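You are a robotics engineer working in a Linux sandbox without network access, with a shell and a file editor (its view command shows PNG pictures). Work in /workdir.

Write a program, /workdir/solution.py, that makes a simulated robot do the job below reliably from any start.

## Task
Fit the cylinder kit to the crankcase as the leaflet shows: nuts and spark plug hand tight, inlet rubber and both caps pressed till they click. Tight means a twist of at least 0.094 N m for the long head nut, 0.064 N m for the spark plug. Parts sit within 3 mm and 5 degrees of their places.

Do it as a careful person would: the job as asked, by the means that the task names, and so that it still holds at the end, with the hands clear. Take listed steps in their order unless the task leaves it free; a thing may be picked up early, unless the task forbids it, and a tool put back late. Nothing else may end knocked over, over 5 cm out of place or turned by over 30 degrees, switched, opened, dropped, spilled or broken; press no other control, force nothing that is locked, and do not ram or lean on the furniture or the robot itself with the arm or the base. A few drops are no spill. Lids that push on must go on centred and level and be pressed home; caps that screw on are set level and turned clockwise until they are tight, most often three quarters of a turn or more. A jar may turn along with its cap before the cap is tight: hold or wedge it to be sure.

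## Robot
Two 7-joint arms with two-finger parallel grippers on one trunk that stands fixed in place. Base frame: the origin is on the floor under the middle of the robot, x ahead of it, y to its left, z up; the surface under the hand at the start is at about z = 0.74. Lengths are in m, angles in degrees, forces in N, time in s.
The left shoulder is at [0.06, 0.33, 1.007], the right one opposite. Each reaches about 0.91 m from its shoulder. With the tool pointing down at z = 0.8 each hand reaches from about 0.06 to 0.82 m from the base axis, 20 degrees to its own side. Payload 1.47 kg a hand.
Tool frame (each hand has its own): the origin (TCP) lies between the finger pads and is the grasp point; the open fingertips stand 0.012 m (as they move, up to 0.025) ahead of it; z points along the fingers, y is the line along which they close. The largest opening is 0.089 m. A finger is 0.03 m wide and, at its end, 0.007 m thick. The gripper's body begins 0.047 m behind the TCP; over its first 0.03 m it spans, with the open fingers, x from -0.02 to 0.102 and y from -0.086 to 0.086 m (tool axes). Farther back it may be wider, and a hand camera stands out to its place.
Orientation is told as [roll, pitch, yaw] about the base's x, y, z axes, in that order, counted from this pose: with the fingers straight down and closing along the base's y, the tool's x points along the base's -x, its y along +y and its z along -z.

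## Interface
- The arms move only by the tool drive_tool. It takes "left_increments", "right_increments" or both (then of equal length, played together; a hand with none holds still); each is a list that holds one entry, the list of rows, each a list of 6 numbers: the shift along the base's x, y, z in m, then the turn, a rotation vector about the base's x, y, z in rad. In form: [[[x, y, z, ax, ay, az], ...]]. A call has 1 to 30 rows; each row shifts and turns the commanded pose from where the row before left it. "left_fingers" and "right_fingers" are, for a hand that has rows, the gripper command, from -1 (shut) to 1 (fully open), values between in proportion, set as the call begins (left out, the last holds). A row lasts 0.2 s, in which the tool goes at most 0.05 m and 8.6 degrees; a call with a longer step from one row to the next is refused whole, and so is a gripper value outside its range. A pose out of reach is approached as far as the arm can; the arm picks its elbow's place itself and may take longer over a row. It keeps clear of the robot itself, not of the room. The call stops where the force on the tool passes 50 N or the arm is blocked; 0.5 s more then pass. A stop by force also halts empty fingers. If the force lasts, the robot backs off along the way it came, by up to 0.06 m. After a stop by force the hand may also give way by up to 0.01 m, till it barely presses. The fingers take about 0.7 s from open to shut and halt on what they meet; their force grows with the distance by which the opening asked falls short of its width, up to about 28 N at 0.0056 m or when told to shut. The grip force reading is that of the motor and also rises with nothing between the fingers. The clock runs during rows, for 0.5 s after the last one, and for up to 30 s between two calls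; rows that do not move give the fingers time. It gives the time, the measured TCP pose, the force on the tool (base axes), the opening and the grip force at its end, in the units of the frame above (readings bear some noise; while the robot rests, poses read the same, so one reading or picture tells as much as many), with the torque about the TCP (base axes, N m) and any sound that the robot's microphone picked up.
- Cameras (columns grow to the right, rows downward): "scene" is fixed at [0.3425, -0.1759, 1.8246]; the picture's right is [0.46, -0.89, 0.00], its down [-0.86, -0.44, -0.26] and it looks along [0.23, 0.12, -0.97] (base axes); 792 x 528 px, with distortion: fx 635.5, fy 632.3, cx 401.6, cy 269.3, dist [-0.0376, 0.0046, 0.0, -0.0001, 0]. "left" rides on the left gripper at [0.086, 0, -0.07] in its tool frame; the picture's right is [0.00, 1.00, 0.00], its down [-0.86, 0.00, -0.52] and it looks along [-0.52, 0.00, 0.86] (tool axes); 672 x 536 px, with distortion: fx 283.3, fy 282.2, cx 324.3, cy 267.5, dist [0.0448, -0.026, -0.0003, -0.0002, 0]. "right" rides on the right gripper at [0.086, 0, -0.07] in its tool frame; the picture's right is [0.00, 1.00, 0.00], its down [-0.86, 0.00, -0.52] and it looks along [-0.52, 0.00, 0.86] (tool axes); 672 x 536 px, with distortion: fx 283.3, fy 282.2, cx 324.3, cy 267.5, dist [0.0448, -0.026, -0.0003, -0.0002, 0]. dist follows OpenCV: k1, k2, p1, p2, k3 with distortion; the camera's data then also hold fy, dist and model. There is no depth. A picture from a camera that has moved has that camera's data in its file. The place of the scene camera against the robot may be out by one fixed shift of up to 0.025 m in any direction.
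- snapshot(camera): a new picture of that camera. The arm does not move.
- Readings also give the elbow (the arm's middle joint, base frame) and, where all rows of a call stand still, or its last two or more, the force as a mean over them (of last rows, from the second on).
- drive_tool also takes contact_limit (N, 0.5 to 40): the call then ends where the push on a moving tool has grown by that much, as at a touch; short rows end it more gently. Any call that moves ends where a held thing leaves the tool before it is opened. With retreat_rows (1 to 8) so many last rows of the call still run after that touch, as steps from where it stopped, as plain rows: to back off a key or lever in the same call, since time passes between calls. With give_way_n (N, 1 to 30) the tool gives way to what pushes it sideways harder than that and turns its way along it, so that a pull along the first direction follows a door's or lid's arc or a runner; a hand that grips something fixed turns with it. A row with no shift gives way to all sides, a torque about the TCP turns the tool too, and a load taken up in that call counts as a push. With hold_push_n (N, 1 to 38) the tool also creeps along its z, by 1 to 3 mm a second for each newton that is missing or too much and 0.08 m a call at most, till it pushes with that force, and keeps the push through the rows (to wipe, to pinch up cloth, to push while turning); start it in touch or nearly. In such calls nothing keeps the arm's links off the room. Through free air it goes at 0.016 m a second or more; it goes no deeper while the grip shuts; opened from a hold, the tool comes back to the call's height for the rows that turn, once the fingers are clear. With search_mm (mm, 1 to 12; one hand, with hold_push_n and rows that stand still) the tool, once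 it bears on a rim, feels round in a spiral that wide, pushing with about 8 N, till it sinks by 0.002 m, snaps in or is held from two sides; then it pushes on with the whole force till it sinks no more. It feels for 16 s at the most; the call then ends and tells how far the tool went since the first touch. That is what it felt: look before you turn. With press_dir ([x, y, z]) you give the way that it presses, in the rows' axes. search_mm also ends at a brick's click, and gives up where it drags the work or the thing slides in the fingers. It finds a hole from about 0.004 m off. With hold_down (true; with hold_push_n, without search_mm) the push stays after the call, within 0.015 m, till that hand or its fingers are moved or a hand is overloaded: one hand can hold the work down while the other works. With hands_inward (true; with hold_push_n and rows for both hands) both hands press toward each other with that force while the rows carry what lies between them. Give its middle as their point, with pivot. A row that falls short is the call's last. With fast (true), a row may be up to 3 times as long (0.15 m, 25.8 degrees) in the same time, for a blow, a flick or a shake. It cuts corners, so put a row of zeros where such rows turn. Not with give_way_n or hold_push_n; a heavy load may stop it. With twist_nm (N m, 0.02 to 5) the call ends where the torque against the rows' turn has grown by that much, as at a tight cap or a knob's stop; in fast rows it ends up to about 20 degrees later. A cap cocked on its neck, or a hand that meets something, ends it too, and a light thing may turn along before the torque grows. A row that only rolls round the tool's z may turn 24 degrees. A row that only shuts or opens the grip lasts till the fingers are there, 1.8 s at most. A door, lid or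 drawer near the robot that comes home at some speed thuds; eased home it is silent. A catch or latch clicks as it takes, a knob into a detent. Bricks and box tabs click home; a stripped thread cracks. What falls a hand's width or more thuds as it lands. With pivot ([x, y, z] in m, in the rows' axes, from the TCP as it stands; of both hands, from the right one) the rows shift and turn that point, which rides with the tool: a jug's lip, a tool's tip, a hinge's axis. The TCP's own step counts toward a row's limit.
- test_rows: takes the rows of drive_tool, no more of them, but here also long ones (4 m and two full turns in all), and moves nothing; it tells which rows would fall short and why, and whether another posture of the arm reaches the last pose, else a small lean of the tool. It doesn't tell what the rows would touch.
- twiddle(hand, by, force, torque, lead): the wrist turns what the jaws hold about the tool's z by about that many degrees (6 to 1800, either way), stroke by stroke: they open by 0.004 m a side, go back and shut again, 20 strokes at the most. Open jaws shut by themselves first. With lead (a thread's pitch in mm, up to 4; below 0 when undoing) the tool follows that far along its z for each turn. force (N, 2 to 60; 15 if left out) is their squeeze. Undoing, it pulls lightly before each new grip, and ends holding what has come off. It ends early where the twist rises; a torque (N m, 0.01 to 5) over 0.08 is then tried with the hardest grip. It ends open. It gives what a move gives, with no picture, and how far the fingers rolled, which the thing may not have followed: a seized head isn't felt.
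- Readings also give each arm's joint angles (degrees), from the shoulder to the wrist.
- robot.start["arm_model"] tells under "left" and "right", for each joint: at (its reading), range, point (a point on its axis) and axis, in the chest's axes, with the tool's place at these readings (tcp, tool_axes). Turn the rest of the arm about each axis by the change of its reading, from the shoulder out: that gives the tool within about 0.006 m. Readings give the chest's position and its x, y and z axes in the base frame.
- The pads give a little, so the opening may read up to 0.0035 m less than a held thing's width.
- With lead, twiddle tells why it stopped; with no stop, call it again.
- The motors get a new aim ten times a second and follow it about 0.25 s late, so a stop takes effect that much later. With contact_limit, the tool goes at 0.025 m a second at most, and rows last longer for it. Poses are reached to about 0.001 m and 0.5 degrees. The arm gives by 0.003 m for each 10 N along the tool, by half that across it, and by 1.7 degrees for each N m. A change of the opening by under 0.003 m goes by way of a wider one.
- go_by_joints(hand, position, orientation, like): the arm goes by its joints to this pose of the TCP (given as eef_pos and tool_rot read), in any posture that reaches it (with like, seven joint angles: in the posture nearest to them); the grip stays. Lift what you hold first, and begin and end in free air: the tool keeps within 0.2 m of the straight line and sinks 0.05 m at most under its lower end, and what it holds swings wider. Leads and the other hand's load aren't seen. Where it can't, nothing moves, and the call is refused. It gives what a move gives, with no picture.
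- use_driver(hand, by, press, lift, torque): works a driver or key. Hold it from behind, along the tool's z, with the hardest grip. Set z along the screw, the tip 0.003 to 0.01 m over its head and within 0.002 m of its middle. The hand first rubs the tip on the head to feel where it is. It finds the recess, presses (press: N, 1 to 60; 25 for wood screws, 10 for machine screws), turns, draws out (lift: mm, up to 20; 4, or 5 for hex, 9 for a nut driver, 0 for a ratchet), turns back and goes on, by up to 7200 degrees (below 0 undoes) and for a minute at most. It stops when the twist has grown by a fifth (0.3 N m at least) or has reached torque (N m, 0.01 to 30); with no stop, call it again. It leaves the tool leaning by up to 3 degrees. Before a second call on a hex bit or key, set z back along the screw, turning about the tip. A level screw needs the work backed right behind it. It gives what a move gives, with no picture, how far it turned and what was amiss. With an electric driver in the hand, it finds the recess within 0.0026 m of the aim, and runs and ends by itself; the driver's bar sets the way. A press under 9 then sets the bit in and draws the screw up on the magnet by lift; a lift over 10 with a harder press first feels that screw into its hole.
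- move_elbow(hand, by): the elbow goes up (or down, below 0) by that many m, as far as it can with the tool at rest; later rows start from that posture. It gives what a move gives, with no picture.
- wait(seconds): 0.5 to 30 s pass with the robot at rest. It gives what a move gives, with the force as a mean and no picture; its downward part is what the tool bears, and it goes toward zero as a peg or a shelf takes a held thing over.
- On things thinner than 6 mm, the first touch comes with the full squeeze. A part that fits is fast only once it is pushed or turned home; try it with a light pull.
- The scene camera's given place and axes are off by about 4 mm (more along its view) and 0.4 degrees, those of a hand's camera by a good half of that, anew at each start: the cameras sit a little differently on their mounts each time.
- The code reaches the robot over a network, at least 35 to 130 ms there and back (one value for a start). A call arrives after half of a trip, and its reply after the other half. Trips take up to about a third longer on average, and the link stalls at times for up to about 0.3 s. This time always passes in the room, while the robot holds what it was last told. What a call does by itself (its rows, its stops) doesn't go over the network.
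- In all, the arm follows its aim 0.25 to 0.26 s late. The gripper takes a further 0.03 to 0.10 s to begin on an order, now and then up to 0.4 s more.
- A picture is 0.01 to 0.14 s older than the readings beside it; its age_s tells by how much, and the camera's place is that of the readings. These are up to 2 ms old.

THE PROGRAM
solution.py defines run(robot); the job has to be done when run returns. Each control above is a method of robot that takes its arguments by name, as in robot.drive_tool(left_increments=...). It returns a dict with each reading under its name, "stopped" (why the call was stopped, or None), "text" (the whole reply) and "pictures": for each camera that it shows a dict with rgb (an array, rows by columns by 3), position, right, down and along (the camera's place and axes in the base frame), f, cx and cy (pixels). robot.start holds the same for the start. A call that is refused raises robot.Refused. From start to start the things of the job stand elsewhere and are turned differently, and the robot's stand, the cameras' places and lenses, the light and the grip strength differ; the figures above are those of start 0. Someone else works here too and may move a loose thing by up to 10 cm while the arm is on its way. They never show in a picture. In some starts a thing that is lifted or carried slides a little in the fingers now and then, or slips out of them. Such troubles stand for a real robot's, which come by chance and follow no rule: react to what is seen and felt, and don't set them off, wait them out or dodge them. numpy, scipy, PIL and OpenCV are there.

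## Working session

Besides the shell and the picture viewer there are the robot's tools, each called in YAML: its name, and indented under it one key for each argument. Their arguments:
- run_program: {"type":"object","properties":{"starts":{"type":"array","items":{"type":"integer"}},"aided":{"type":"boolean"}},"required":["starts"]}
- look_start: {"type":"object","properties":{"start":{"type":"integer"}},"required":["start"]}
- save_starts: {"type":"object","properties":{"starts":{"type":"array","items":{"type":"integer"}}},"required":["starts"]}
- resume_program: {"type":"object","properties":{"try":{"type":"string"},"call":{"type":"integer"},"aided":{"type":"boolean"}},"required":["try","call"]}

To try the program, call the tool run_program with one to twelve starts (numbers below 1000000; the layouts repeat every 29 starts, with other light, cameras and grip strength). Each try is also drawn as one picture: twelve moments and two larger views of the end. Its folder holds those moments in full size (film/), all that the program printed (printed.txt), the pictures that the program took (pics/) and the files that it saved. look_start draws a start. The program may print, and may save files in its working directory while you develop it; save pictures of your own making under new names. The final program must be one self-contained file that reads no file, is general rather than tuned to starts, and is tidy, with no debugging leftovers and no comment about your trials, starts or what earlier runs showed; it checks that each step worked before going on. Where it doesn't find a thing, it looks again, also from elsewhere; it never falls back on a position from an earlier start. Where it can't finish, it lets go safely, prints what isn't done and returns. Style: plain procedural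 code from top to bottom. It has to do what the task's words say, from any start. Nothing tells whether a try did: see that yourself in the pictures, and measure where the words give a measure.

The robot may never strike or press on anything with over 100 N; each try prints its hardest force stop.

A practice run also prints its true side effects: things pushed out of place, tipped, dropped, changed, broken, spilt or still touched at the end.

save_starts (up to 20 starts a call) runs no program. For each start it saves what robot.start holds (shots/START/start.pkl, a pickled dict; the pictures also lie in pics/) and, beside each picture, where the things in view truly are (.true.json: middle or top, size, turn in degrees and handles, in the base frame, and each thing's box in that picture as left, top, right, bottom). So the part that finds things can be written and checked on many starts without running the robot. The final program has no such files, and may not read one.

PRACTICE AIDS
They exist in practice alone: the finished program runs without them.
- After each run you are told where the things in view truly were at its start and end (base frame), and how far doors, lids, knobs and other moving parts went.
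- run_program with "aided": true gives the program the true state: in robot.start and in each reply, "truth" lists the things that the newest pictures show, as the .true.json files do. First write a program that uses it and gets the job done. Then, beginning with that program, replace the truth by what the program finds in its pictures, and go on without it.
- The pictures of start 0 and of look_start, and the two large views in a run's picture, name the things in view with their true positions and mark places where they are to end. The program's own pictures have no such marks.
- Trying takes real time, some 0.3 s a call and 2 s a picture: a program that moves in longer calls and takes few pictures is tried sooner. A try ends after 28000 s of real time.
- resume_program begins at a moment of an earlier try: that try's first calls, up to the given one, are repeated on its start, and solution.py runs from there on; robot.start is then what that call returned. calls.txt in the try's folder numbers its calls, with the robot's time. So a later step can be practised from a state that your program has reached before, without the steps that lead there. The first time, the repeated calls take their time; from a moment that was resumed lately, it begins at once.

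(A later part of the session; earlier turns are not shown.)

```bash
cd /workdir && cat src/f_room.py src/g_survey.py
```

```text
# ---------------------------------------------------------------- room to move

CORNER, FLOOR_SIZE = np.array([0.0, -0.95]), (1200, 1800)      # the relief: heights on cells of 1 mm


def cells(points):
    index = ((points[..., :2] - CORNER) / MM + 0.5).astype(int)
    return index[..., 0].clip(0, FLOOR_SIZE[0] - 1), index[..., 1].clip(0, FLOOR_SIZE[1] - 1)


def patches(item):
    """For each hull of the thing, the cells that it covers and its top on them."""
    if item.relief is None:
        item.relief = []
        for planes, corners in zip(item.body.hulls, item.body.corners):
            i, j = cells(corners)
            window = np.s_[i.min():i.max() + 1, j.min():j.max() + 1]
            x, y = np.ogrid[window]
            top, bottom = corners[:, 2].max(), corners[:, 2].min()
            for nx, ny, nz, d in planes:
                level = (d - nx * (CORNER[0] + x * MM) - ny * (CORNER[1] + y * MM)) / (nz if abs(nz) > 1e-6 else 1e-6)
                top, bottom = (np.minimum(top, level), bottom) if nz >= -1e-6 else (top, np.maximum(bottom, level))
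            item.relief.append((window, np.where(top >= bottom, top, 0).astype(np.float32)))
    return item.relief


def relief(things):
    """The height of those things and of what stands round the table."""
    heights = np.full(FLOOR_SIZE, TABLE, np.float32)
    if WORLD.table:
        table = WORLD.table
        (_, near, _), (wall, basket, laundry) = cells(np.array(
            [[0, table.right + 0.015], [table.front + 0.17, table.left + 0.042], [0, table.left + 0.075]]))
        heights[:, :wall], heights[near:, basket:], heights[near:, laundry:] = 3, TABLE + 0.088, TABLE + 0.11
    for item in things:
        for window, top in patches(item):
            np.maximum(heights[window], top, out=heights[window])
    return heights


def widened(heights, by):
    shape = cv2.MORPH_ELLIPSE if by < 8 else cv2.MORPH_RECT
    return cv2.dilate(heights, cv2.getStructuringElement(shape, (2 * by + 1,) * 2))


def skyline(by):
    """The widened relief, with room above the table for a part that stands where it is not known to."""
    return np.maximum(widened(relief(everything()), by), TABLE + 0.07)


def headroom(heights, T, points):
    """By how much the points, carried by each of the poses T, stay above the heights."""
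    world = points @ np.swapaxes(T[..., :3, :3], -1, -2) + T[..., None, :3, 3]
    return (world[..., 2] - heights[cells(world)]).min(-1)


def skin(boxes, pace):
    """Points on the faces of the boxes."""
    points = []
    for low, high in boxes:
        grid = np.stack(np.meshgrid(*[np.linspace(a, b, int((b - a) / pace) + 2) for a, b in zip(low, high)]), -1)
        points.append(grid[((grid == low) | (grid == high)).any(-1)])
    return np.vstack(points)


def hand_points(hand, width):
    """A rough skin of the hand and of what it holds."""
    points, load = skin(gripper_boxes(width), 0.025), LOAD[hand]
    return np.vstack([points, carry(load.T, np.vstack(load.item.shape.corners))]) if load else points


def strain(hand, T):
    """0 for poses that the arm takes with ease, 1 at the limit of its reach, of a joint or of its side of the table."""
    joints, stretch, _, wrist = posture(hand, T)
    near = np.linalg.norm((wrist - SHOULDER[hand])[..., :2], axis=-1)
    across = np.maximum(-SIDE[hand] * wrist[..., 1], -SIDE[hand] * T[..., 1, 3] - 0.05)
    apart = np.linalg.norm(T[..., :3, 3] - 0.247 * T[..., :3, 2] - SHOULDER[OTHER[hand]], axis=-1)
    return np.max([(stretch - 0.605) / 0.03, (0.2 - near) / 0.07, (np.abs(joints[..., 6]) - 125) / 30,
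                   (np.abs(joints[..., 4]) - 70) / 45, (25 - joints[..., 5]) / 17, (joints[..., 5] - 125) / 25,
                   (across - 0.05) / 0.15, (0.29 - apart) / 0.06, 0 * stretch], 0)


def bearings(hand, T):
    """A pose of the tool as seen from the shoulder: distance, azimuth, height, lean (two parts) and yaw."""
    offset = T[:3, 3] - SHOULDER[hand]
    axes = turn(Z, -heading(offset)) @ T[:3, :3]
    lean = unit(np.cross(-Z, axes[:, 2])) * angle(-Z, axes[:, 2])
    yaw = heading(-(Rotation.from_rotvec(-lean, degrees=True).as_matrix() @ axes)[:, 0]) % 360
    return np.array([np.hypot(*offset[:2]), heading(offset), T[2, 3], lean[0], lean[1], yaw])


def from_bearings(hand, b):
    about_z = lambda degrees: Rotation.from_rotvec(degrees[:, None] * Z, degrees=True)
    lean = Rotation.from_rotvec(np.c_[b[:, 3:5], 0 * b[:, 0]], degrees=True)
    T = np.tile(np.eye(4), (len(b), 1, 1))
    T[:, :3, :3] = (about_z(b[:, 1]) * lean * about_z(b[:, 5])).as_matrix() @ DOWN
    T[:, :3, 3] = np.c_[about_z(b[:, 1]).apply(X)[:, :2] * b[:, :1] + SHOULDER[hand][:2], b[:, 2]]
    return T


def between(a, b):
    """Bearings from a to b, a row of the drive apart."""
    step = b - a
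    length = np.linalg.norm([step[0], np.radians(step[1]) * max(a[0], b[0]), step[2]])
    swing = np.linalg.norm([step[3], step[4], step[1] + step[5]])
    return np.linspace(a, b, int(max(length / 0.04, swing / 7.5)) + 2)


def route(hand, *stops):
    """Poses through the stops (bearings), leaning outward wherever the arm would else be too short."""
    path = np.vstack([stops[:1]] + [between(a, b)[1:] for a, b in zip(stops, stops[1:]) if np.abs(a - b).max() > 1e-6])
    for _ in range(25):
        short = posture(hand, from_bearings(hand, path))[1] > 0.637
        if short.any():
            path[short, 4] -= 1.5
    return from_bearings(hand, path)


def follow(hand, poses, width=None):
    rows = [row for a, b in zip([tool(hand), *poses], poses) for row in steps_between(a, b, 0.047)]
    return not drive(hand, rows + STILL, width)


def travel(hand, goal, width=None):
    """Takes the hand up as far as needed, across, and down to the goal. A wide swing is made joint by joint
    and nearly upright, which keeps the elbow from wandering."""
    start, end = bearings(hand, tool(hand)), bearings(hand, goal)
    swing = np.abs(end - start)[[1, 5]].sum() > 50
    tops = np.array([start, start, end, end])
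    if swing:
        tops[1:3, 3:5] *= 20 / np.maximum(np.linalg.norm(tops[1:3, 3:5], axis=1, keepdims=True), 20)
    heights, points = skyline(30 if swing else 15), hand_points(hand, max(opening(hand), width or 0))
    heights[heights > 2] = TABLE
    across = route(hand, *tops)
    lack = (0.03 if swing else 0.015) - headroom(heights, across, points)
    tops[:, 2] = np.maximum(tops[:, 2], (across[:, 2, 3] + lack)[lack > 0].max(initial=0))
    if swing:
        up, down = route(hand, start, *tops[:2])[1:], route(hand, *tops[2:], end)
        there = ((not len(up) or follow(hand, up)) and (jump(hand, down[0]) or follow(hand, route(hand, *tops[1:3])))
                 and follow(hand, [*down[1:-1], goal], width))
    else:
        there = follow(hand, [*route(hand, start, *tops, end)[1:-1], goal], width)
    if not there or not arrived(hand, goal):
        raise Trouble(f'the {hand} hand did not get where it should')


def arrived(hand, goal):
    miss = difference(goal, tool(hand))
    return np.linalg.norm(miss[:3]) < 12 * MM and np.linalg.norm(miss[3:]) < np.radians(4)


def parking(hand):
    return pose([0.28, SIDE[hand] * 0.44, 1.12], turn(Z, SIDE[hand] * 110) @ DOWN)


def looking(point, yaw, elevation, distance):
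    """The pose of the tool from which its camera looks at the point, clear of the fingers."""
    axes = turn(Z, yaw) @ turn(Y, elevation - 68) @ DOWN
    sight = turn(Z, yaw) @ turn(Y, elevation) @ X
    return pose(point - distance * sight - axes @ CAMERA_MOUNT[:3, 3], axes)


def viewpoints(hand, points, elevation, distance, skip=None):
    """The poses from which the hand sees most of the points; from farther off if there are none so near."""
    point = points.mean(0)
    heights, body, screens = skyline(20), hand_points(hand, WIDE), screens_for(point, skip)
    for farther in (0, 0.04, 0.09, 0.15):
        poses = np.array([looking(point, yaw, elevation, distance + farther) for yaw in range(0, 360, 15)])
        poses = poses[(headroom(heights, poses, body) > 0.01) & (strain(hand, poses) < 0.9)]
        if len(poses) > 2:
            break
    shown = np.array([np.mean(~hidden(points, carry(T, CAMERA_MOUNT[:3, 3]), screens)) for T in poses])
    return list(poses[shown >= 0.8 * shown.max(initial=0)])


def look_from(hand, T):
    travel(hand, T, WIDE)
    return prepare(photograph(hand))
# ---------------------------------------------------------------- looking round

CRANKCASE_SEEN = {}                                            # the crankcase's pose as each hand measures it
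OUTLOOKS = ((0.40, 0.36, 70, 15), (0.40, 0.08, 45, 15), (0.56, 0.06, 35, -10), (0.64, 0.12, 170, 15),
            (0.64, 0.36, 180, 15), (0.56, 0.36, -55, -10))     # place, yaw and lean of the left camera
OVERVIEWS = (((0, 0), 0), ((-0.04, 0.07), -15), ((0.03, -0.05), 15))      # shift and swing of the cameras


def use(hand):
    """Makes room for that hand."""
    if not arrived(OTHER[hand], parking(OTHER[hand])):
        travel(OTHER[hand], parking(OTHER[hand]))


def take_stand():
    """Brings both arms into the posture in which they work."""
    for hand in SHOULDER:
        glide(hand, shifted(tool(hand), max(1.12 - tool(hand)[2, 3], 0) * Z), width=WIDE)
        if not jump(hand, parking(hand)):
            travel(hand, parking(hand))


def overview(shift=(0, 0), swing=0):
    """Pictures of the whole table, by each hand of its own half."""
    views = []
    for hand, side in SIDE.items():
        use(hand)
        for x, y, yaw, lean in OUTLOOKS:
            eye = np.array([x + shift[0], side * (y + shift[1]), 1.09])
            axes = turn(Z, side * (yaw + swing)) @ turn(Y, lean) @ DOWN
            with suppress(Trouble):
                views.append(look_from(hand, pose(eye - axes @ CAMERA_MOUNT[:3, 3], axes)))
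    return views


def calibrate(hand, views):
    """Measures how the hand's camera sits on its mount: on the crankcase or, if that is far off, on the hand's board."""
    use(hand)
    target = WORLD.fixtures['crankcase']
    if bearings(hand, target.T)[0] > 0.66:
        target = WORLD.fixtures.get(hand + ' board', target)
    point, views = carry(target.T, [0.01, 0, 0.02]), [v for v in views if v.hand == hand]
    for share, elevation in ((0.02, 50), (0.35, 70), (0.65, 45), (0.98, 60)):
        poses = sorted(viewpoints(hand, point[None], elevation, 0.2, target), key=lambda T: posture(hand, T)[0][6])
        if poses:
            views.append(look_from(hand, poses[int(share * len(poses))]))
    fit(target.shape, target.T, views, (5, 5, 1, 0.2, 0.2, 3), (8, 6, 4, 3, 2, 1.5, 1, 1, 1), calibrate=True)
    found = fit(CRANKCASE, WORLD.fixtures['crankcase'].T, views, (5, 5, 1, 0.2, 0.2, 3), (6, 4, 3, 2, 1.5, 1, 1))
    CRANKCASE_SEEN[hand] = found.T
    WORLD.fixtures['crankcase'] = thing('crankcase', CRANKCASE, found.T, found.score)
    return views


def survey():
    """Finds the crankcase, what stands round it and the parts."""
    views = []
    for shift, swing in OVERVIEWS:
        views += overview(shift, swing)
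        crankcase = find_crankcase(views)
        if crankcase:
            break
    else:
        raise Trouble('the crankcase was not found')
    WORLD.fixtures['crankcase'] = crankcase
    find_surroundings(views)
    views = calibrate('right', views) + calibrate('left', views)
    for name, item in WORLD.fixtures.items():
        WORLD.fixtures[name] = fit_fixture(name, item.shape, [item.T], views)
    find_parts(views)


def close_views(hand, points, yaw, distance, skip=None, elevations=(50, 68, 40, 30)):
    """Two pictures of the points from different sides, the second nearer to that yaw of the hand."""
    views = []
    for aside, elevation in zip((95, 45, 70, 0), elevations):
        poses = viewpoints(hand, np.reshape(points, (-1, 3)), elevation, distance, skip) if len(views) < 2 else []
        if poses:
            wanted = yaw + (aside if yaw < 180 else -aside)
            with suppress(Trouble):
                views.append(look_from(hand, min(poses, key=lambda T: abs(bearings(hand, T)[5] - wanted))))
    return views


def look_round(hand, point):
    """Searches round the place where a part went missing."""
    use(hand)
    find_parts([view for yaw in (190, 350) for view in close_views(hand, np.r_[point[:2], BOARD], yaw, 0.28)])


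def search(name):
    """Searches the whole table for a part, from more and more places."""
    views, wanted = [], missing(name)
    for shift, swing in OVERVIEWS[::-1]:
        if missing(name) == wanted:
            views += overview(shift, swing)
            find_parts(views)
    if missing(name) == wanted:
        WORLD.mistaken.clear()
        find_parts(views)
```

```bash
cd /workdir && cat src/h_plan.py src/i_handle.py
```

```text
# ---------------------------------------------------------------- choosing hand and hold

SPARE = 8 * MM                                                 # how much wider than a part the fingers are opened


def reliefs(things):
    heights = relief(things)
    return [widened(heights, by) for by in (1, 5, 12)]


@lru_cache(None)
def hand_skin(width):
    """Fine points on the fingers, both open and holding, and coarser ones on the rest of the hand."""
    shut, wide = gripper_boxes(width + 2 * MM), gripper_boxes(min(width + SPARE, WIDE))
    return skin([*shut[:2], *wide[:4]], 3 * MM), skin(wide[4:], 9 * MM)


def room(maps, tools, width):
    """For poses of the tool: by how much the hand clears everything, and a cost for passing close by."""
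    fingers, rest = hand_skin(width)
    clear = np.minimum(headroom(maps[0], tools, fingers), headroom(maps[1], tools, rest) - 2 * MM)
    raised = moved(tools, np.maximum(-clear, 0)[:, None] * Z)
    return clear, 0.6 * (headroom(maps[1], raised, fingers) < -MM) + 0.6 * (headroom(maps[2], raised, rest) < 5 * MM)


def moved(tools, by):
    """The poses, each shifted by its own vector or all by the same."""
    tools = tools.copy()
    tools[:, :3, 3] += by
    return tools


def arm_cost(hand, *tools):
    """What the poses ask of the arm; infinite where it cannot take them all."""
    worst = np.max([strain(hand, T) for T in tools], 0)
    return np.where(worst < 1, worst ** 2 + angle(tools[0][:, :3, 2], -Z) / 40, np.inf)


def spun(T, period):
    return np.array([T @ pose(axes=turn(Z, a)) for a in range(0, 360, period)])


def approach(kind, hold):
    """From how far back the fingers come to the part."""
    nearest = carry(inverse(hold.tool), np.vstack(kind.shape.corners))[:, 2].min()
    return min(fingertip(hold.width) - nearest + 12 * MM, 0.06)


def cheapest(costs, poses, hold):
    return Record(cost=costs.min(), T=poses[costs.argmin()], hold=hold)


def for_both_hands(holds):
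    return {(hand, i): hold for hand in SHOULDER for i, hold in enumerate(holds)}


def ways_at(kind, holds, poses, maps):
    """For each of the holds (by hand and name), the best of those poses of the part for taking it up or setting it down."""
    ways = {}
    for key, hold in holds.items():
        tools = poses @ hold.tool
        tools, level = tools[np.abs(tools[:, 2, 1]) < 0.45], poses[np.abs(tools[:, 2, 1]) < 0.45]
        before = [moved(tools, -share * approach(kind, hold) * tools[:, :3, 2]) for share in (0.5, 1)]
        costs = arm_cost(key[0], tools, before[1], moved(tools, 0.025 * Z)) + hold.cost + 8 * tools[:, 2, 1] ** 2
        fair = np.flatnonzero(np.isfinite(costs))
        if len(fair):
            (clear, close), *others = (room(maps, T[fair], hold.width) for T in (tools, *before))
            clear = np.min([clear] + [c for c, _ in others], 0)
            costs = np.where(clear > 0.1 * MM, costs[fair] + close + np.maximum(2 - clear / MM, 0), np.inf)
            if np.isfinite(costs.min()):
                ways[key] = cheapest(costs, level[fair], hold)
    return ways


def pinches(points, tips):
    """For fingers that close along y with their tips at those places (x, z): the width of the points between them,
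    its middle, and a cost that is infinite unless they are held at two faces opposite each other."""
    y, xz = points[:, 1], points[None, :, ::2]
    between = (np.abs(xz[..., 0] - tips[:, :1]) < 16.5 * MM) & (xz[..., 1] < tips[:, 1:])
    low, high = np.where(between, y, 1).min(1), np.where(between, y, -1).max(1)
    faces = [(between & (np.abs(y - side[:, None]) < 0.6 * MM))[..., None] for side in (low, high)]
    start = np.max([np.where(face, xz, 1).min(1) for face in faces], 0)
    end = np.min([np.where(face, xz, -1).max(1) for face in faces], 0)
    touch = (start + end) / 2
    inside = np.minimum(tips[:, 1] - touch[:, 1], 15.5 * MM - np.abs(touch[:, 0] - tips[:, 0]))
    fair = ((end - start).min(1) > -MM) & (inside > 1.5 * MM) & (high - low > 5 * MM) & (high - low < 0.0845)
    fair &= (tips[:, 1] - points[:, 2].min() < 0.055) & (tips[:, 1] - touch[:, 1] < 0.035)
    costs = np.maximum(5 - inside / MM, 0) / 3 + np.maximum(8 - np.linalg.norm(end - start, axis=1) / MM, 0) / 4
    return high - low, np.c_[touch[:, 0], (low + high) / 2, touch[:, 1]], np.where(fair, costs, np.inf)


def found_holds(item, maps, anywhere=False):
    """Holds for a part however it lies, worked out from its shape: one for each turn and lean of the tool.
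    Those that leave its foot free, so that it can be stood on that, come first."""
    centre, axis, holds = middle(item), item.T[:3, 2], {}
    points = item.body.edges[::len(item.body.edges) // 1200 + 1, :3] - centre
    level = heading(item.T[:3, np.abs(item.T[2, :3]).argmin()])
    heights = points[:, 2].min() + MM * np.array([1, 2, 3.5, 6, 10.5, 16, 25, 40, 63])
    for yaw, pitch in product(range(0, 360, 15), (-55, -45, -35, -18, -8, 0, 8, 18, 35, 45, 55)):
        ahead, axes = turn(Z, level + yaw)[:, 0], turn(Z, level + yaw) @ turn(Y, pitch) @ DOWN
        hands = [hand for hand in SHOULDER if anywhere or strain(hand, pose(centre - 0.01 * axes[:, 2], axes)) < 1.3]
        if not hands:
            continue
        tips = np.array([share * (np.ptp(points @ ahead) / 2 + 0.012) * ahead + (height + 15.7 * MM * abs(axes[2, 0])) * Z
                         for share in np.linspace(-1, 1, 21) for height in heights[heights < points[:, 2].max()]])
        past_foot = tips @ axis - 15.7 * MM * abs(axes[:, 0] @ axis) < (points @ axis).min() + MM
        tips = tips @ axes
        widths, touches, costs = pinches(points @ axes, tips[:, ::2])
        costs += np.abs(touches @ axes.T @ ahead) / 0.01
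        ranks = costs + 2.5 * past_foot * (angle(axes[:, 2], -axis) < 60)
        best = Record(rank=7, hold=None)
        for i in np.argsort(ranks)[:60]:
            if ranks[i] < best.rank and costs[i] < 5:
                width = round(widths[i], 3)
                T = pose(centre + axes @ [tips[i, 0], touches[i, 1], tips[i, 2] - fingertip(width)], axes)
                clear = room(maps, T[None], width)[0][0]
                rank = ranks[i] + max(2 - clear / MM, 0)
                if clear > 0.1 * MM and rank < best.rank:
                    best = Record(rank=rank, hold=Record(tool=inverse(item.T) @ T, width=width, cost=1 + costs[i] / 2,
                                                         straight=False, grazes=False))
        holds.update({(hand, (yaw, pitch)): best.hold for hand in hands if best.hold})
    return holds


def ways_out(item, maps, doubt=False):
    """The ways to take the part up: by its usual holds and, if these are poor or in doubt, by holds found for how it lies."""
    kind = KINDS[item.name]
    ways = ways_at(kind, for_both_hands(kind.holds), spun(item.T, kind.symmetry), maps)
    if doubt or min([way.cost for way in ways.values()], default=9) > 3 or angle(item.T[:3, 2], Z) > 20:
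        ways.update(ways_at(kind, found_holds(item, maps), item.T[None], maps))
    return ways


def ways_in(step, holds, *skip):
    """For each of the holds, the best way to put the part in, and how far above its seat it has to be let go."""
    kind, maps, ways = KINDS[step.name], reliefs(everything(*skip)), {}
    spins = spun(step.seat, ROUND if step.thread else kind.symmetry)
    for (hand, i), hold in holds.items():
        tools = WORLD.fixtures['crankcase'].T @ spins @ hold.tool
        costs = arm_cost(hand, tools, moved(tools, (step.entry + 3 * MM) * Z))
        if step.thread:
            costs += np.abs(posture(hand, tools)[0][:, 6]) / 150 if hold.straight else np.inf
        fair = np.flatnonzero(np.isfinite(costs))
        if len(fair):
            clear, close = room(maps, tools[fair], hold.width)
            rise = np.maximum(MM - clear, 0)
            costs = np.where(rise <= step.drop, costs[fair] + close + rise / 0.05 + (rise > step.entry - MM), np.inf)
            if np.isfinite(costs.min()):
                ways[hand, i] = cheapest(costs, spins[fair], hold)
                ways[hand, i].rise = rise[costs.argmin()]
    return ways


def best_pair(first, second):
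    """The hand and hold with which a part is best taken in the first way and left in the second."""
    plans = [Record(key=key, hand=key[0], hold=first[key].hold, take=first[key], leave=second[key], direct=True,
                    cost=first[key].cost + second[key].cost) for key in first if key in second]
    return min(plans, key=lambda plan: plan.cost, default=None)


def free_spots(kind, heights, most=7):
    """Places on the table or a board with room all round, the nearest to the crankcase first."""
    heights, table = heights[::4, ::4], WORLD.table
    spots = np.dstack([*(CORNER[:, None, None] + np.indices(heights.shape) * 4 * MM), heights])
    inside = on_table(spots) & (spots[..., 0] > table.front + 0.02) & (spots[..., 1] < table.left - 0.02)
    space = 4 * MM * np.max([cv2.distanceTransform(np.uint8(inside & (np.abs(heights - level) < 1.5 * MM)), cv2.DIST_L2, 5)
                             for level in (TABLE, BOARD)], 0) - 0.7 * kind.size
    reach = np.max([np.linalg.norm(spots[..., :2] - SHOULDER[hand][:2], axis=-1) for hand in SHOULDER], 0)
    far = np.linalg.norm(spots[..., :2] - WORLD.fixtures['crankcase'].T[:2, 3], axis=-1)
    answer = (1 + 12 * np.minimum(space, 0.05) - 3 * np.maximum(reach - 0.66, 0) - far / 2) * (space > 8 * MM)
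    return [spots[cell] for cell in peaks(answer, 0.06, most, 0)]


def rights(hold):
    """Whether the part so held can be turned upright."""
    return angle(hold.tool[:3, 2], -Z) < 60 and abs(hold.tool[2, 1]) < 0.02


def stagings(item, axes, takes, onward, maps, sectors):
    """Plans that leave the part, so turned but facing any way, on a free spot. They bear the cost of taking it onward."""
    kind = KINDS[item.name]
    holds = {key: takes[key].hold for key in sorted(takes, key=lambda key: takes[key].cost + abs(takes[key].hold.tool[0, 2]))[:20]}
    for spot in free_spots(kind, relief(everything())) if holds else []:
        poses = np.array([resting(kind.shape, turn(Z, yaw) @ axes, spot) for yaw in range(0, 360, 15)])
        for plan in filter(None, (best_pair(takes, ways_at(kind, holds, some, maps)) for some in np.split(poses, sectors))):
            plan.direct, plan.cost = False, plan.cost + 2 + min(onward(plan.leave.T), default=25)
            yield plan


def by_free_spot(item, takes, ways, maps):
    """Plans that set the part down on a free spot: upright if that can be done, else as it lies."""
    kind, usual = KINDS[item.name], {key: way.hold for key, way in ways.items()}
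    put = lambda T: [way.cost + ways[key].cost for key, way in ways_at(kind, usual, spun(T, kind.symmetry), maps).items()]
    righting = {key: way for key, way in takes.items() if rights(way.hold)}
    plans = list(stagings(item, np.eye(3), righting, put, maps, 4 if kind.symmetry > 90 else 1))
    if not takes or any(plan.cost < 12 for plan in plans):
        return plans
    clear = thing(item.name, kind.shape, resting(kind.shape, item.T[:3, :3], np.array([0.5, 0, TABLE])))
    holds = {key: hold for key, hold in found_holds(clear, reliefs([]), True).items() if rights(hold)}
    right = lambda T: [way.cost + 8 for way in ways_at(kind, holds, T[None], maps).values()]
    return plans + list(stagings(item, item.T[:3, :3], takes, right, maps, 6))


def plan_for(item, tried):
    """How to take the part next: straight to its place if it is due and that can be done well, else to a free spot.
    What has been tried before costs more, and so does a hand that has yet to look at the part."""
    step, maps, plans = step_for(item), reliefs(everything(item)), []
    takes, usual = ways_out(item, maps, tried['left'] + tried['right'] > 2), for_both_hands(KINDS[item.name].holds)
    for key, way in takes.items():
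        way.cost += 0.7 * tried[key] + 0.3 * tried[key[0]] ** 2 + 0.5 * (not seen_by(key[0], item))
    ways = ways_in(step, usual)
    if step is STEPS[len(WORLD.fitted)]:
        unusual = ways_in(step, {key: way.hold for key, way in takes.items() if key not in usual and rights(way.hold)})
        for way in unusual.values():
            way.cost += 4 if KINDS[item.name].size < 0.07 else 15      # a heavy part swings in a poor hold
        plans += filter(None, [best_pair(takes, ways | unusual)])
    if not plans or plans[0].cost > 5:
        plans += by_free_spot(item, takes, ways, maps)
    for plan in plans:
        plan.item = item
    return min(plans, key=lambda plan: plan.cost, default=None)


def best_plan(items, tried):
    return min(filter(None, (plan_for(item, tried) for item in items)), key=lambda plan: plan.cost, default=None)


def step_for(item):
    return next(step for step in STEPS[len(WORLD.fitted):] if step.name == item.name)


def neighbours(item):
    return [other for other in WORLD.loose if 0 < np.linalg.norm(middle(other) - middle(item)) < 0.16]


def in_the_way(item):
    """The loose parts without which this one could be taken up."""
    near = neighbours(item)
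    if not ways_out(item, reliefs(everything(item, *near))):
        return []
    return [other for other in near if ways_out(item, reliefs(everything(item, other)))] or near


def shut_in(item):
    """Whether the engine, built up as far as it will be by then, leaves no way to take the part up."""
    crankcase, last = WORLD.fixtures['crankcase'].T, step_for(item)
    built = [thing(step.name, KINDS[step.name].shape, crankcase @ step.seat) for step in takewhile(lambda s: s is not last, STEPS)]
    return (np.linalg.norm(middle(item) - crankcase[:3, 3]) < 0.25
            and not ways_out(item, reliefs([*WORLD.fixtures.values(), *built])))


def seen_by(hand, item):
    return any(view.hand == hand for view in item.views)
# ---------------------------------------------------------------- taking up and setting down

SQUEEZE, PINCH = 6.5 * MM, 3 * MM                              # how far inside a part's width the fingers are sent


def forget(item):
    WORLD.loose = [other for other in WORLD.loose if other is not item]


def settled(item):
    """The pose nearest to the part's own in which it rests on level ground, and by how much it leans out of that."""
    kind = KINDS[item.name]
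    ups = np.array([turn(Z, a) @ rest[2] for rest in kind.rests for a in range(0, 360, kind.symmetry)]) @ item.T[:3, :3].T
    up, centre = ups[ups[:, 2].argmax()], pose(middle(item))
    T = centre @ pose(axes=turn(np.cross(up, Z), angle(up, Z))) @ inverse(centre) @ item.T
    return T, angle(T[:3, 2], item.T[:3, 2]) if kind.symmetry <= 60 else angle(up, Z)


def measured(item, views):
    """The part as the views show it, near where it was last seen. One that barely seems to lean rests level."""
    kind, screens = KINDS[item.name], screens_for(middle(item), item)
    spin = 0.01 if kind.symmetry == ROUND else 8
    found = fit(kind.shape, item.T, views, (3, 3, 3, 6, 6, spin), screens=screens, axes=item.T[:3, :3])
    level, lean = settled(thing(item.name, kind.shape, found.T))
    if lean < (7 if kind.size < 0.03 else 2.5):
        yaw = spin if angle(level[:3, 2], Z) < 1 else 8
        found = fit(kind.shape, level, views, (3, 3, 3, 0.01, 0.01, yaw), (2, 1.5, 1, 1), screens)
    return rated(item.name, found, views)


def look_closely(item, hand, yaw):
    """Measures the part afresh. If it is not clearly where it was, whatever is most like it nearby takes its place."""
    point = middle(item)
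    use(hand)
    views = close_views(hand, point, yaw, 0.18, item)
    if not views:
        raise Trouble(f'the {item.name} cannot be seen from near by')
    forget(item)
    found = [measured(item, views), candidate(item.name, point, views)]
    if max(other.score for other in found if other) < 0.4:
        found += [candidate(item.name, spot, views) for spot in seeds(item.name, views, list(map(unexplained, views)), 5)]
    known = len(WORLD.loose)
    accept([measured(other, views) for other in found if other and other.score > 0.1])
    for other in WORLD.loose[known:]:
        other.views = views if np.linalg.norm(middle(other) - point) < 0.04 else []
    if len(WORLD.loose) == known:
        WORLD.mistaken.append(item)
        WORLD.lost = hand, point


def line_up(hand, goal, back, **options):
    """Comes to the goal from back, in stages. Each corrects a smaller share of what is amiss,
    so that the arm's scatter averages out."""
    for stage in range(4):
        here = tool(hand)
        miss = difference(shifted(goal, back * (1 - stage / 4)), here)
        aim = shifted(nudged(here, miss / (stage + 1)), -back / 4)
        if drive(hand, steps_between(here, aim, 3 * MM) + STILL, **options):
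            break


def lower(hand, depth, push, pace=MM):
    """Goes straight down; tells whether a push of that force stopped it."""
    rows = max(round(depth / pace), 1)
    return bool(drive(hand, [np.r_[-depth / rows * Z, 0, 0, 0]] * rows + STILL, contact_limit=push))


def bear_down(hand, push):
    """Presses straight down with that force. The hand gives way sideways, so that it levers nothing over."""
    drive(hand, 8 * STILL, hold_push_n=push, press_dir=[0, 0, -1], give_way_n=1)


def lift(hand, height):
    glide(hand, shifted(tool(hand), height * Z), 0.008)


def holding(hand):
    return abs(opening(hand) - LOAD[hand].hold.width + MM) < 4 * MM and ROBOT.now[hand + '_grasp_force'] > 1


def take_up(plan):
    """Takes the part as planned, after a last look at it from just behind."""
    item, hand, hold = plan.item, plan.hand, plan.hold
    grip, back = inverse(item.T) @ plan.take.T @ hold.tool, approach(KINDS[item.name], hold)
    use(hand)
    travel(hand, item.T @ grip @ pose([0, 0, -back]), min(hold.width + SPARE, WIDE))
    view, views, item.views = prepare(photograph(hand)), item.views, []
    seen, screens = measured(item, [*views, view]), screens_for(middle(item), item)
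    if best_views([view], middle(item), screens) and not still_there(seen, view, screens):
        raise Trouble(f'the {item.name} is no longer where it was')
    goal = seen.T @ grip
    line_up(hand, goal, -back * goal[:3, 2], contact_limit=5)
    off = difference(inverse(tool(hand)) @ goal, np.eye(4))
    if np.linalg.norm(off[:3]) > 2.5 * MM:
        glide(hand, goal @ pose([0, 0, -back]), 0.008)
        raise Trouble(f'the fingers met something on their way to the {item.name}')
    if hold.grazes:
        set_fingers(hand, hold.width + 3.5 * MM)
        lower(hand, 4 * MM, 2, 0.5 * MM)
        drive(hand, 4 * STILL, hold_push_n=6)
    set_fingers(hand, hold.width - (PINCH if hold.grazes else SQUEEZE))
    off = difference(inverse(tool(hand)) @ goal, np.eye(4)) * [1, 0, 1, 0, 1, 0]
    LOAD[hand] = Record(item=item, hold=hold, T=nudged(np.eye(4), off) @ inverse(hold.tool), origin=goal @ inverse(hold.tool))
    if not holding(hand):
        LOAD[hand] = None
        set_fingers(hand, hold.width + SPARE)
        glide(hand, goal @ pose([0, 0, -back]), 0.008)
        raise Trouble(f'the fingers missed the {item.name}')
    forget(item)
    lift(hand, 0.025)
    if not holding(hand):
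        raise Trouble('the part slipped from the fingers')


def still_there(item, view, screens):
    return rated(item.name, fit(item.shape, item.T, [view], (0.3,) * 6, (1.5, 1), screens), [view]).score > 0.1


def held(hand):
    """The pose of the part in the hand."""
    return tool(hand) @ LOAD[hand].T


def check_load(hand):
    """Measures from a picture how far the part has slid or swung between the pads. Gives the picture."""
    load, view = LOAD[hand], photograph(hand)
    if not holding(hand):
        raise Trouble('the part slipped from the fingers')
    nearest, tip = carry(load.T, np.vstack(load.item.shape.corners))[:, 2].min(), fingertip(load.hold.width)
    pads = tool(hand) @ pose([0, 0, max((nearest + tip) / 2, tip - 0.018)])
    own = inverse(pads) @ held(hand)
    shape, across = placed(load.item.shape, own), unit(np.cross(pads[:3, 1], Z))
    axes, screens = np.c_[across, pads[:3, 1], np.cross(across, pads[:3, 1])], screens_for(held(hand)[:3, 3])
    firm = fit(shape, pads, [view], (0.15, 0.15, 0.4, 0.1, 0.1, 0.1), (1.5, 1, 1), screens, axes)
    moves = [(slid, 0) for slid in (0, 2.5, 5, 7.5, 10)] + [(0, swung) for swung in (-20, -13, -6, 6, 13, 20)]
    loose = max((fit(shape, pads @ pose(-slid * MM * pads[2, :3], turn(Y, swung)), [view],
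                     (0.4 + abs(swung) / 8, 0.15, 2, 0.2, 3, 0.2), (2 + abs(swung) / 6, 2, 1.5, 1, 1, 1), screens, axes)
                 for slid, swung in moves), key=lambda found: found.evidence)
    slid, swung = pads[2, 3] - loose.T[2, 3], angle(loose.T[:3, 2], pads[:3, 2])
    clearer = loose.evidence > 1.15 * max(firm.evidence, 0) + 4 and loose.score > firm.score + 0.15
    if clearer and (slid > 0.7 * MM or slid < -2 * MM or swung > 3):
        load.T = inverse(tool(hand)) @ loose.T @ own
    return view


def let_go(hand):
    """Opens the fingers and draws them up clear of the part."""
    load = LOAD[hand]
    tips = carry(tool(hand), box_corners(gripper_boxes(load.hold.width)[:2]))[..., 2].min()
    top = carry(held(hand), np.vstack(load.item.shape.corners))[:, 2].max()
    LOAD[hand] = None
    set_fingers(hand, min(load.hold.width + SPARE, WIDE))
    lift(hand, min(top - tips + 0.012, 0.045))


def set_down(hand, T):
    """Sets the part down, feeling for what it is to stand on."""
    item = LOAD[hand].item
    travel(hand, shifted(T, 0.03 * Z) @ inverse(LOAD[hand].T))
    check_load(hand)
    line_up(hand, shifted(T, 6 * MM * Z) @ inverse(LOAD[hand].T), 0.024 * Z, contact_limit=5)
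    lower(hand, 8 * MM, 3)
    WORLD.loose.append(thing(item.name, item.shape, held(hand)))
    let_go(hand)


def free_hands():
    """After trouble: puts what a hand still holds back where it came from, and notes where a part went missing."""
    for hand in LOAD:
        for _ in range(2):
            if LOAD[hand] and holding(hand):
                with suppress(Trouble):
                    set_down(hand, LOAD[hand].origin)
        if LOAD[hand]:
            WORLD.lost = hand, held(hand)[:3, 3]
            with suppress(Trouble):
                if holding(hand):
                    lower(hand, 0.3, 4, 3 * MM)
                    let_go(hand)
            LOAD[hand] = None
```

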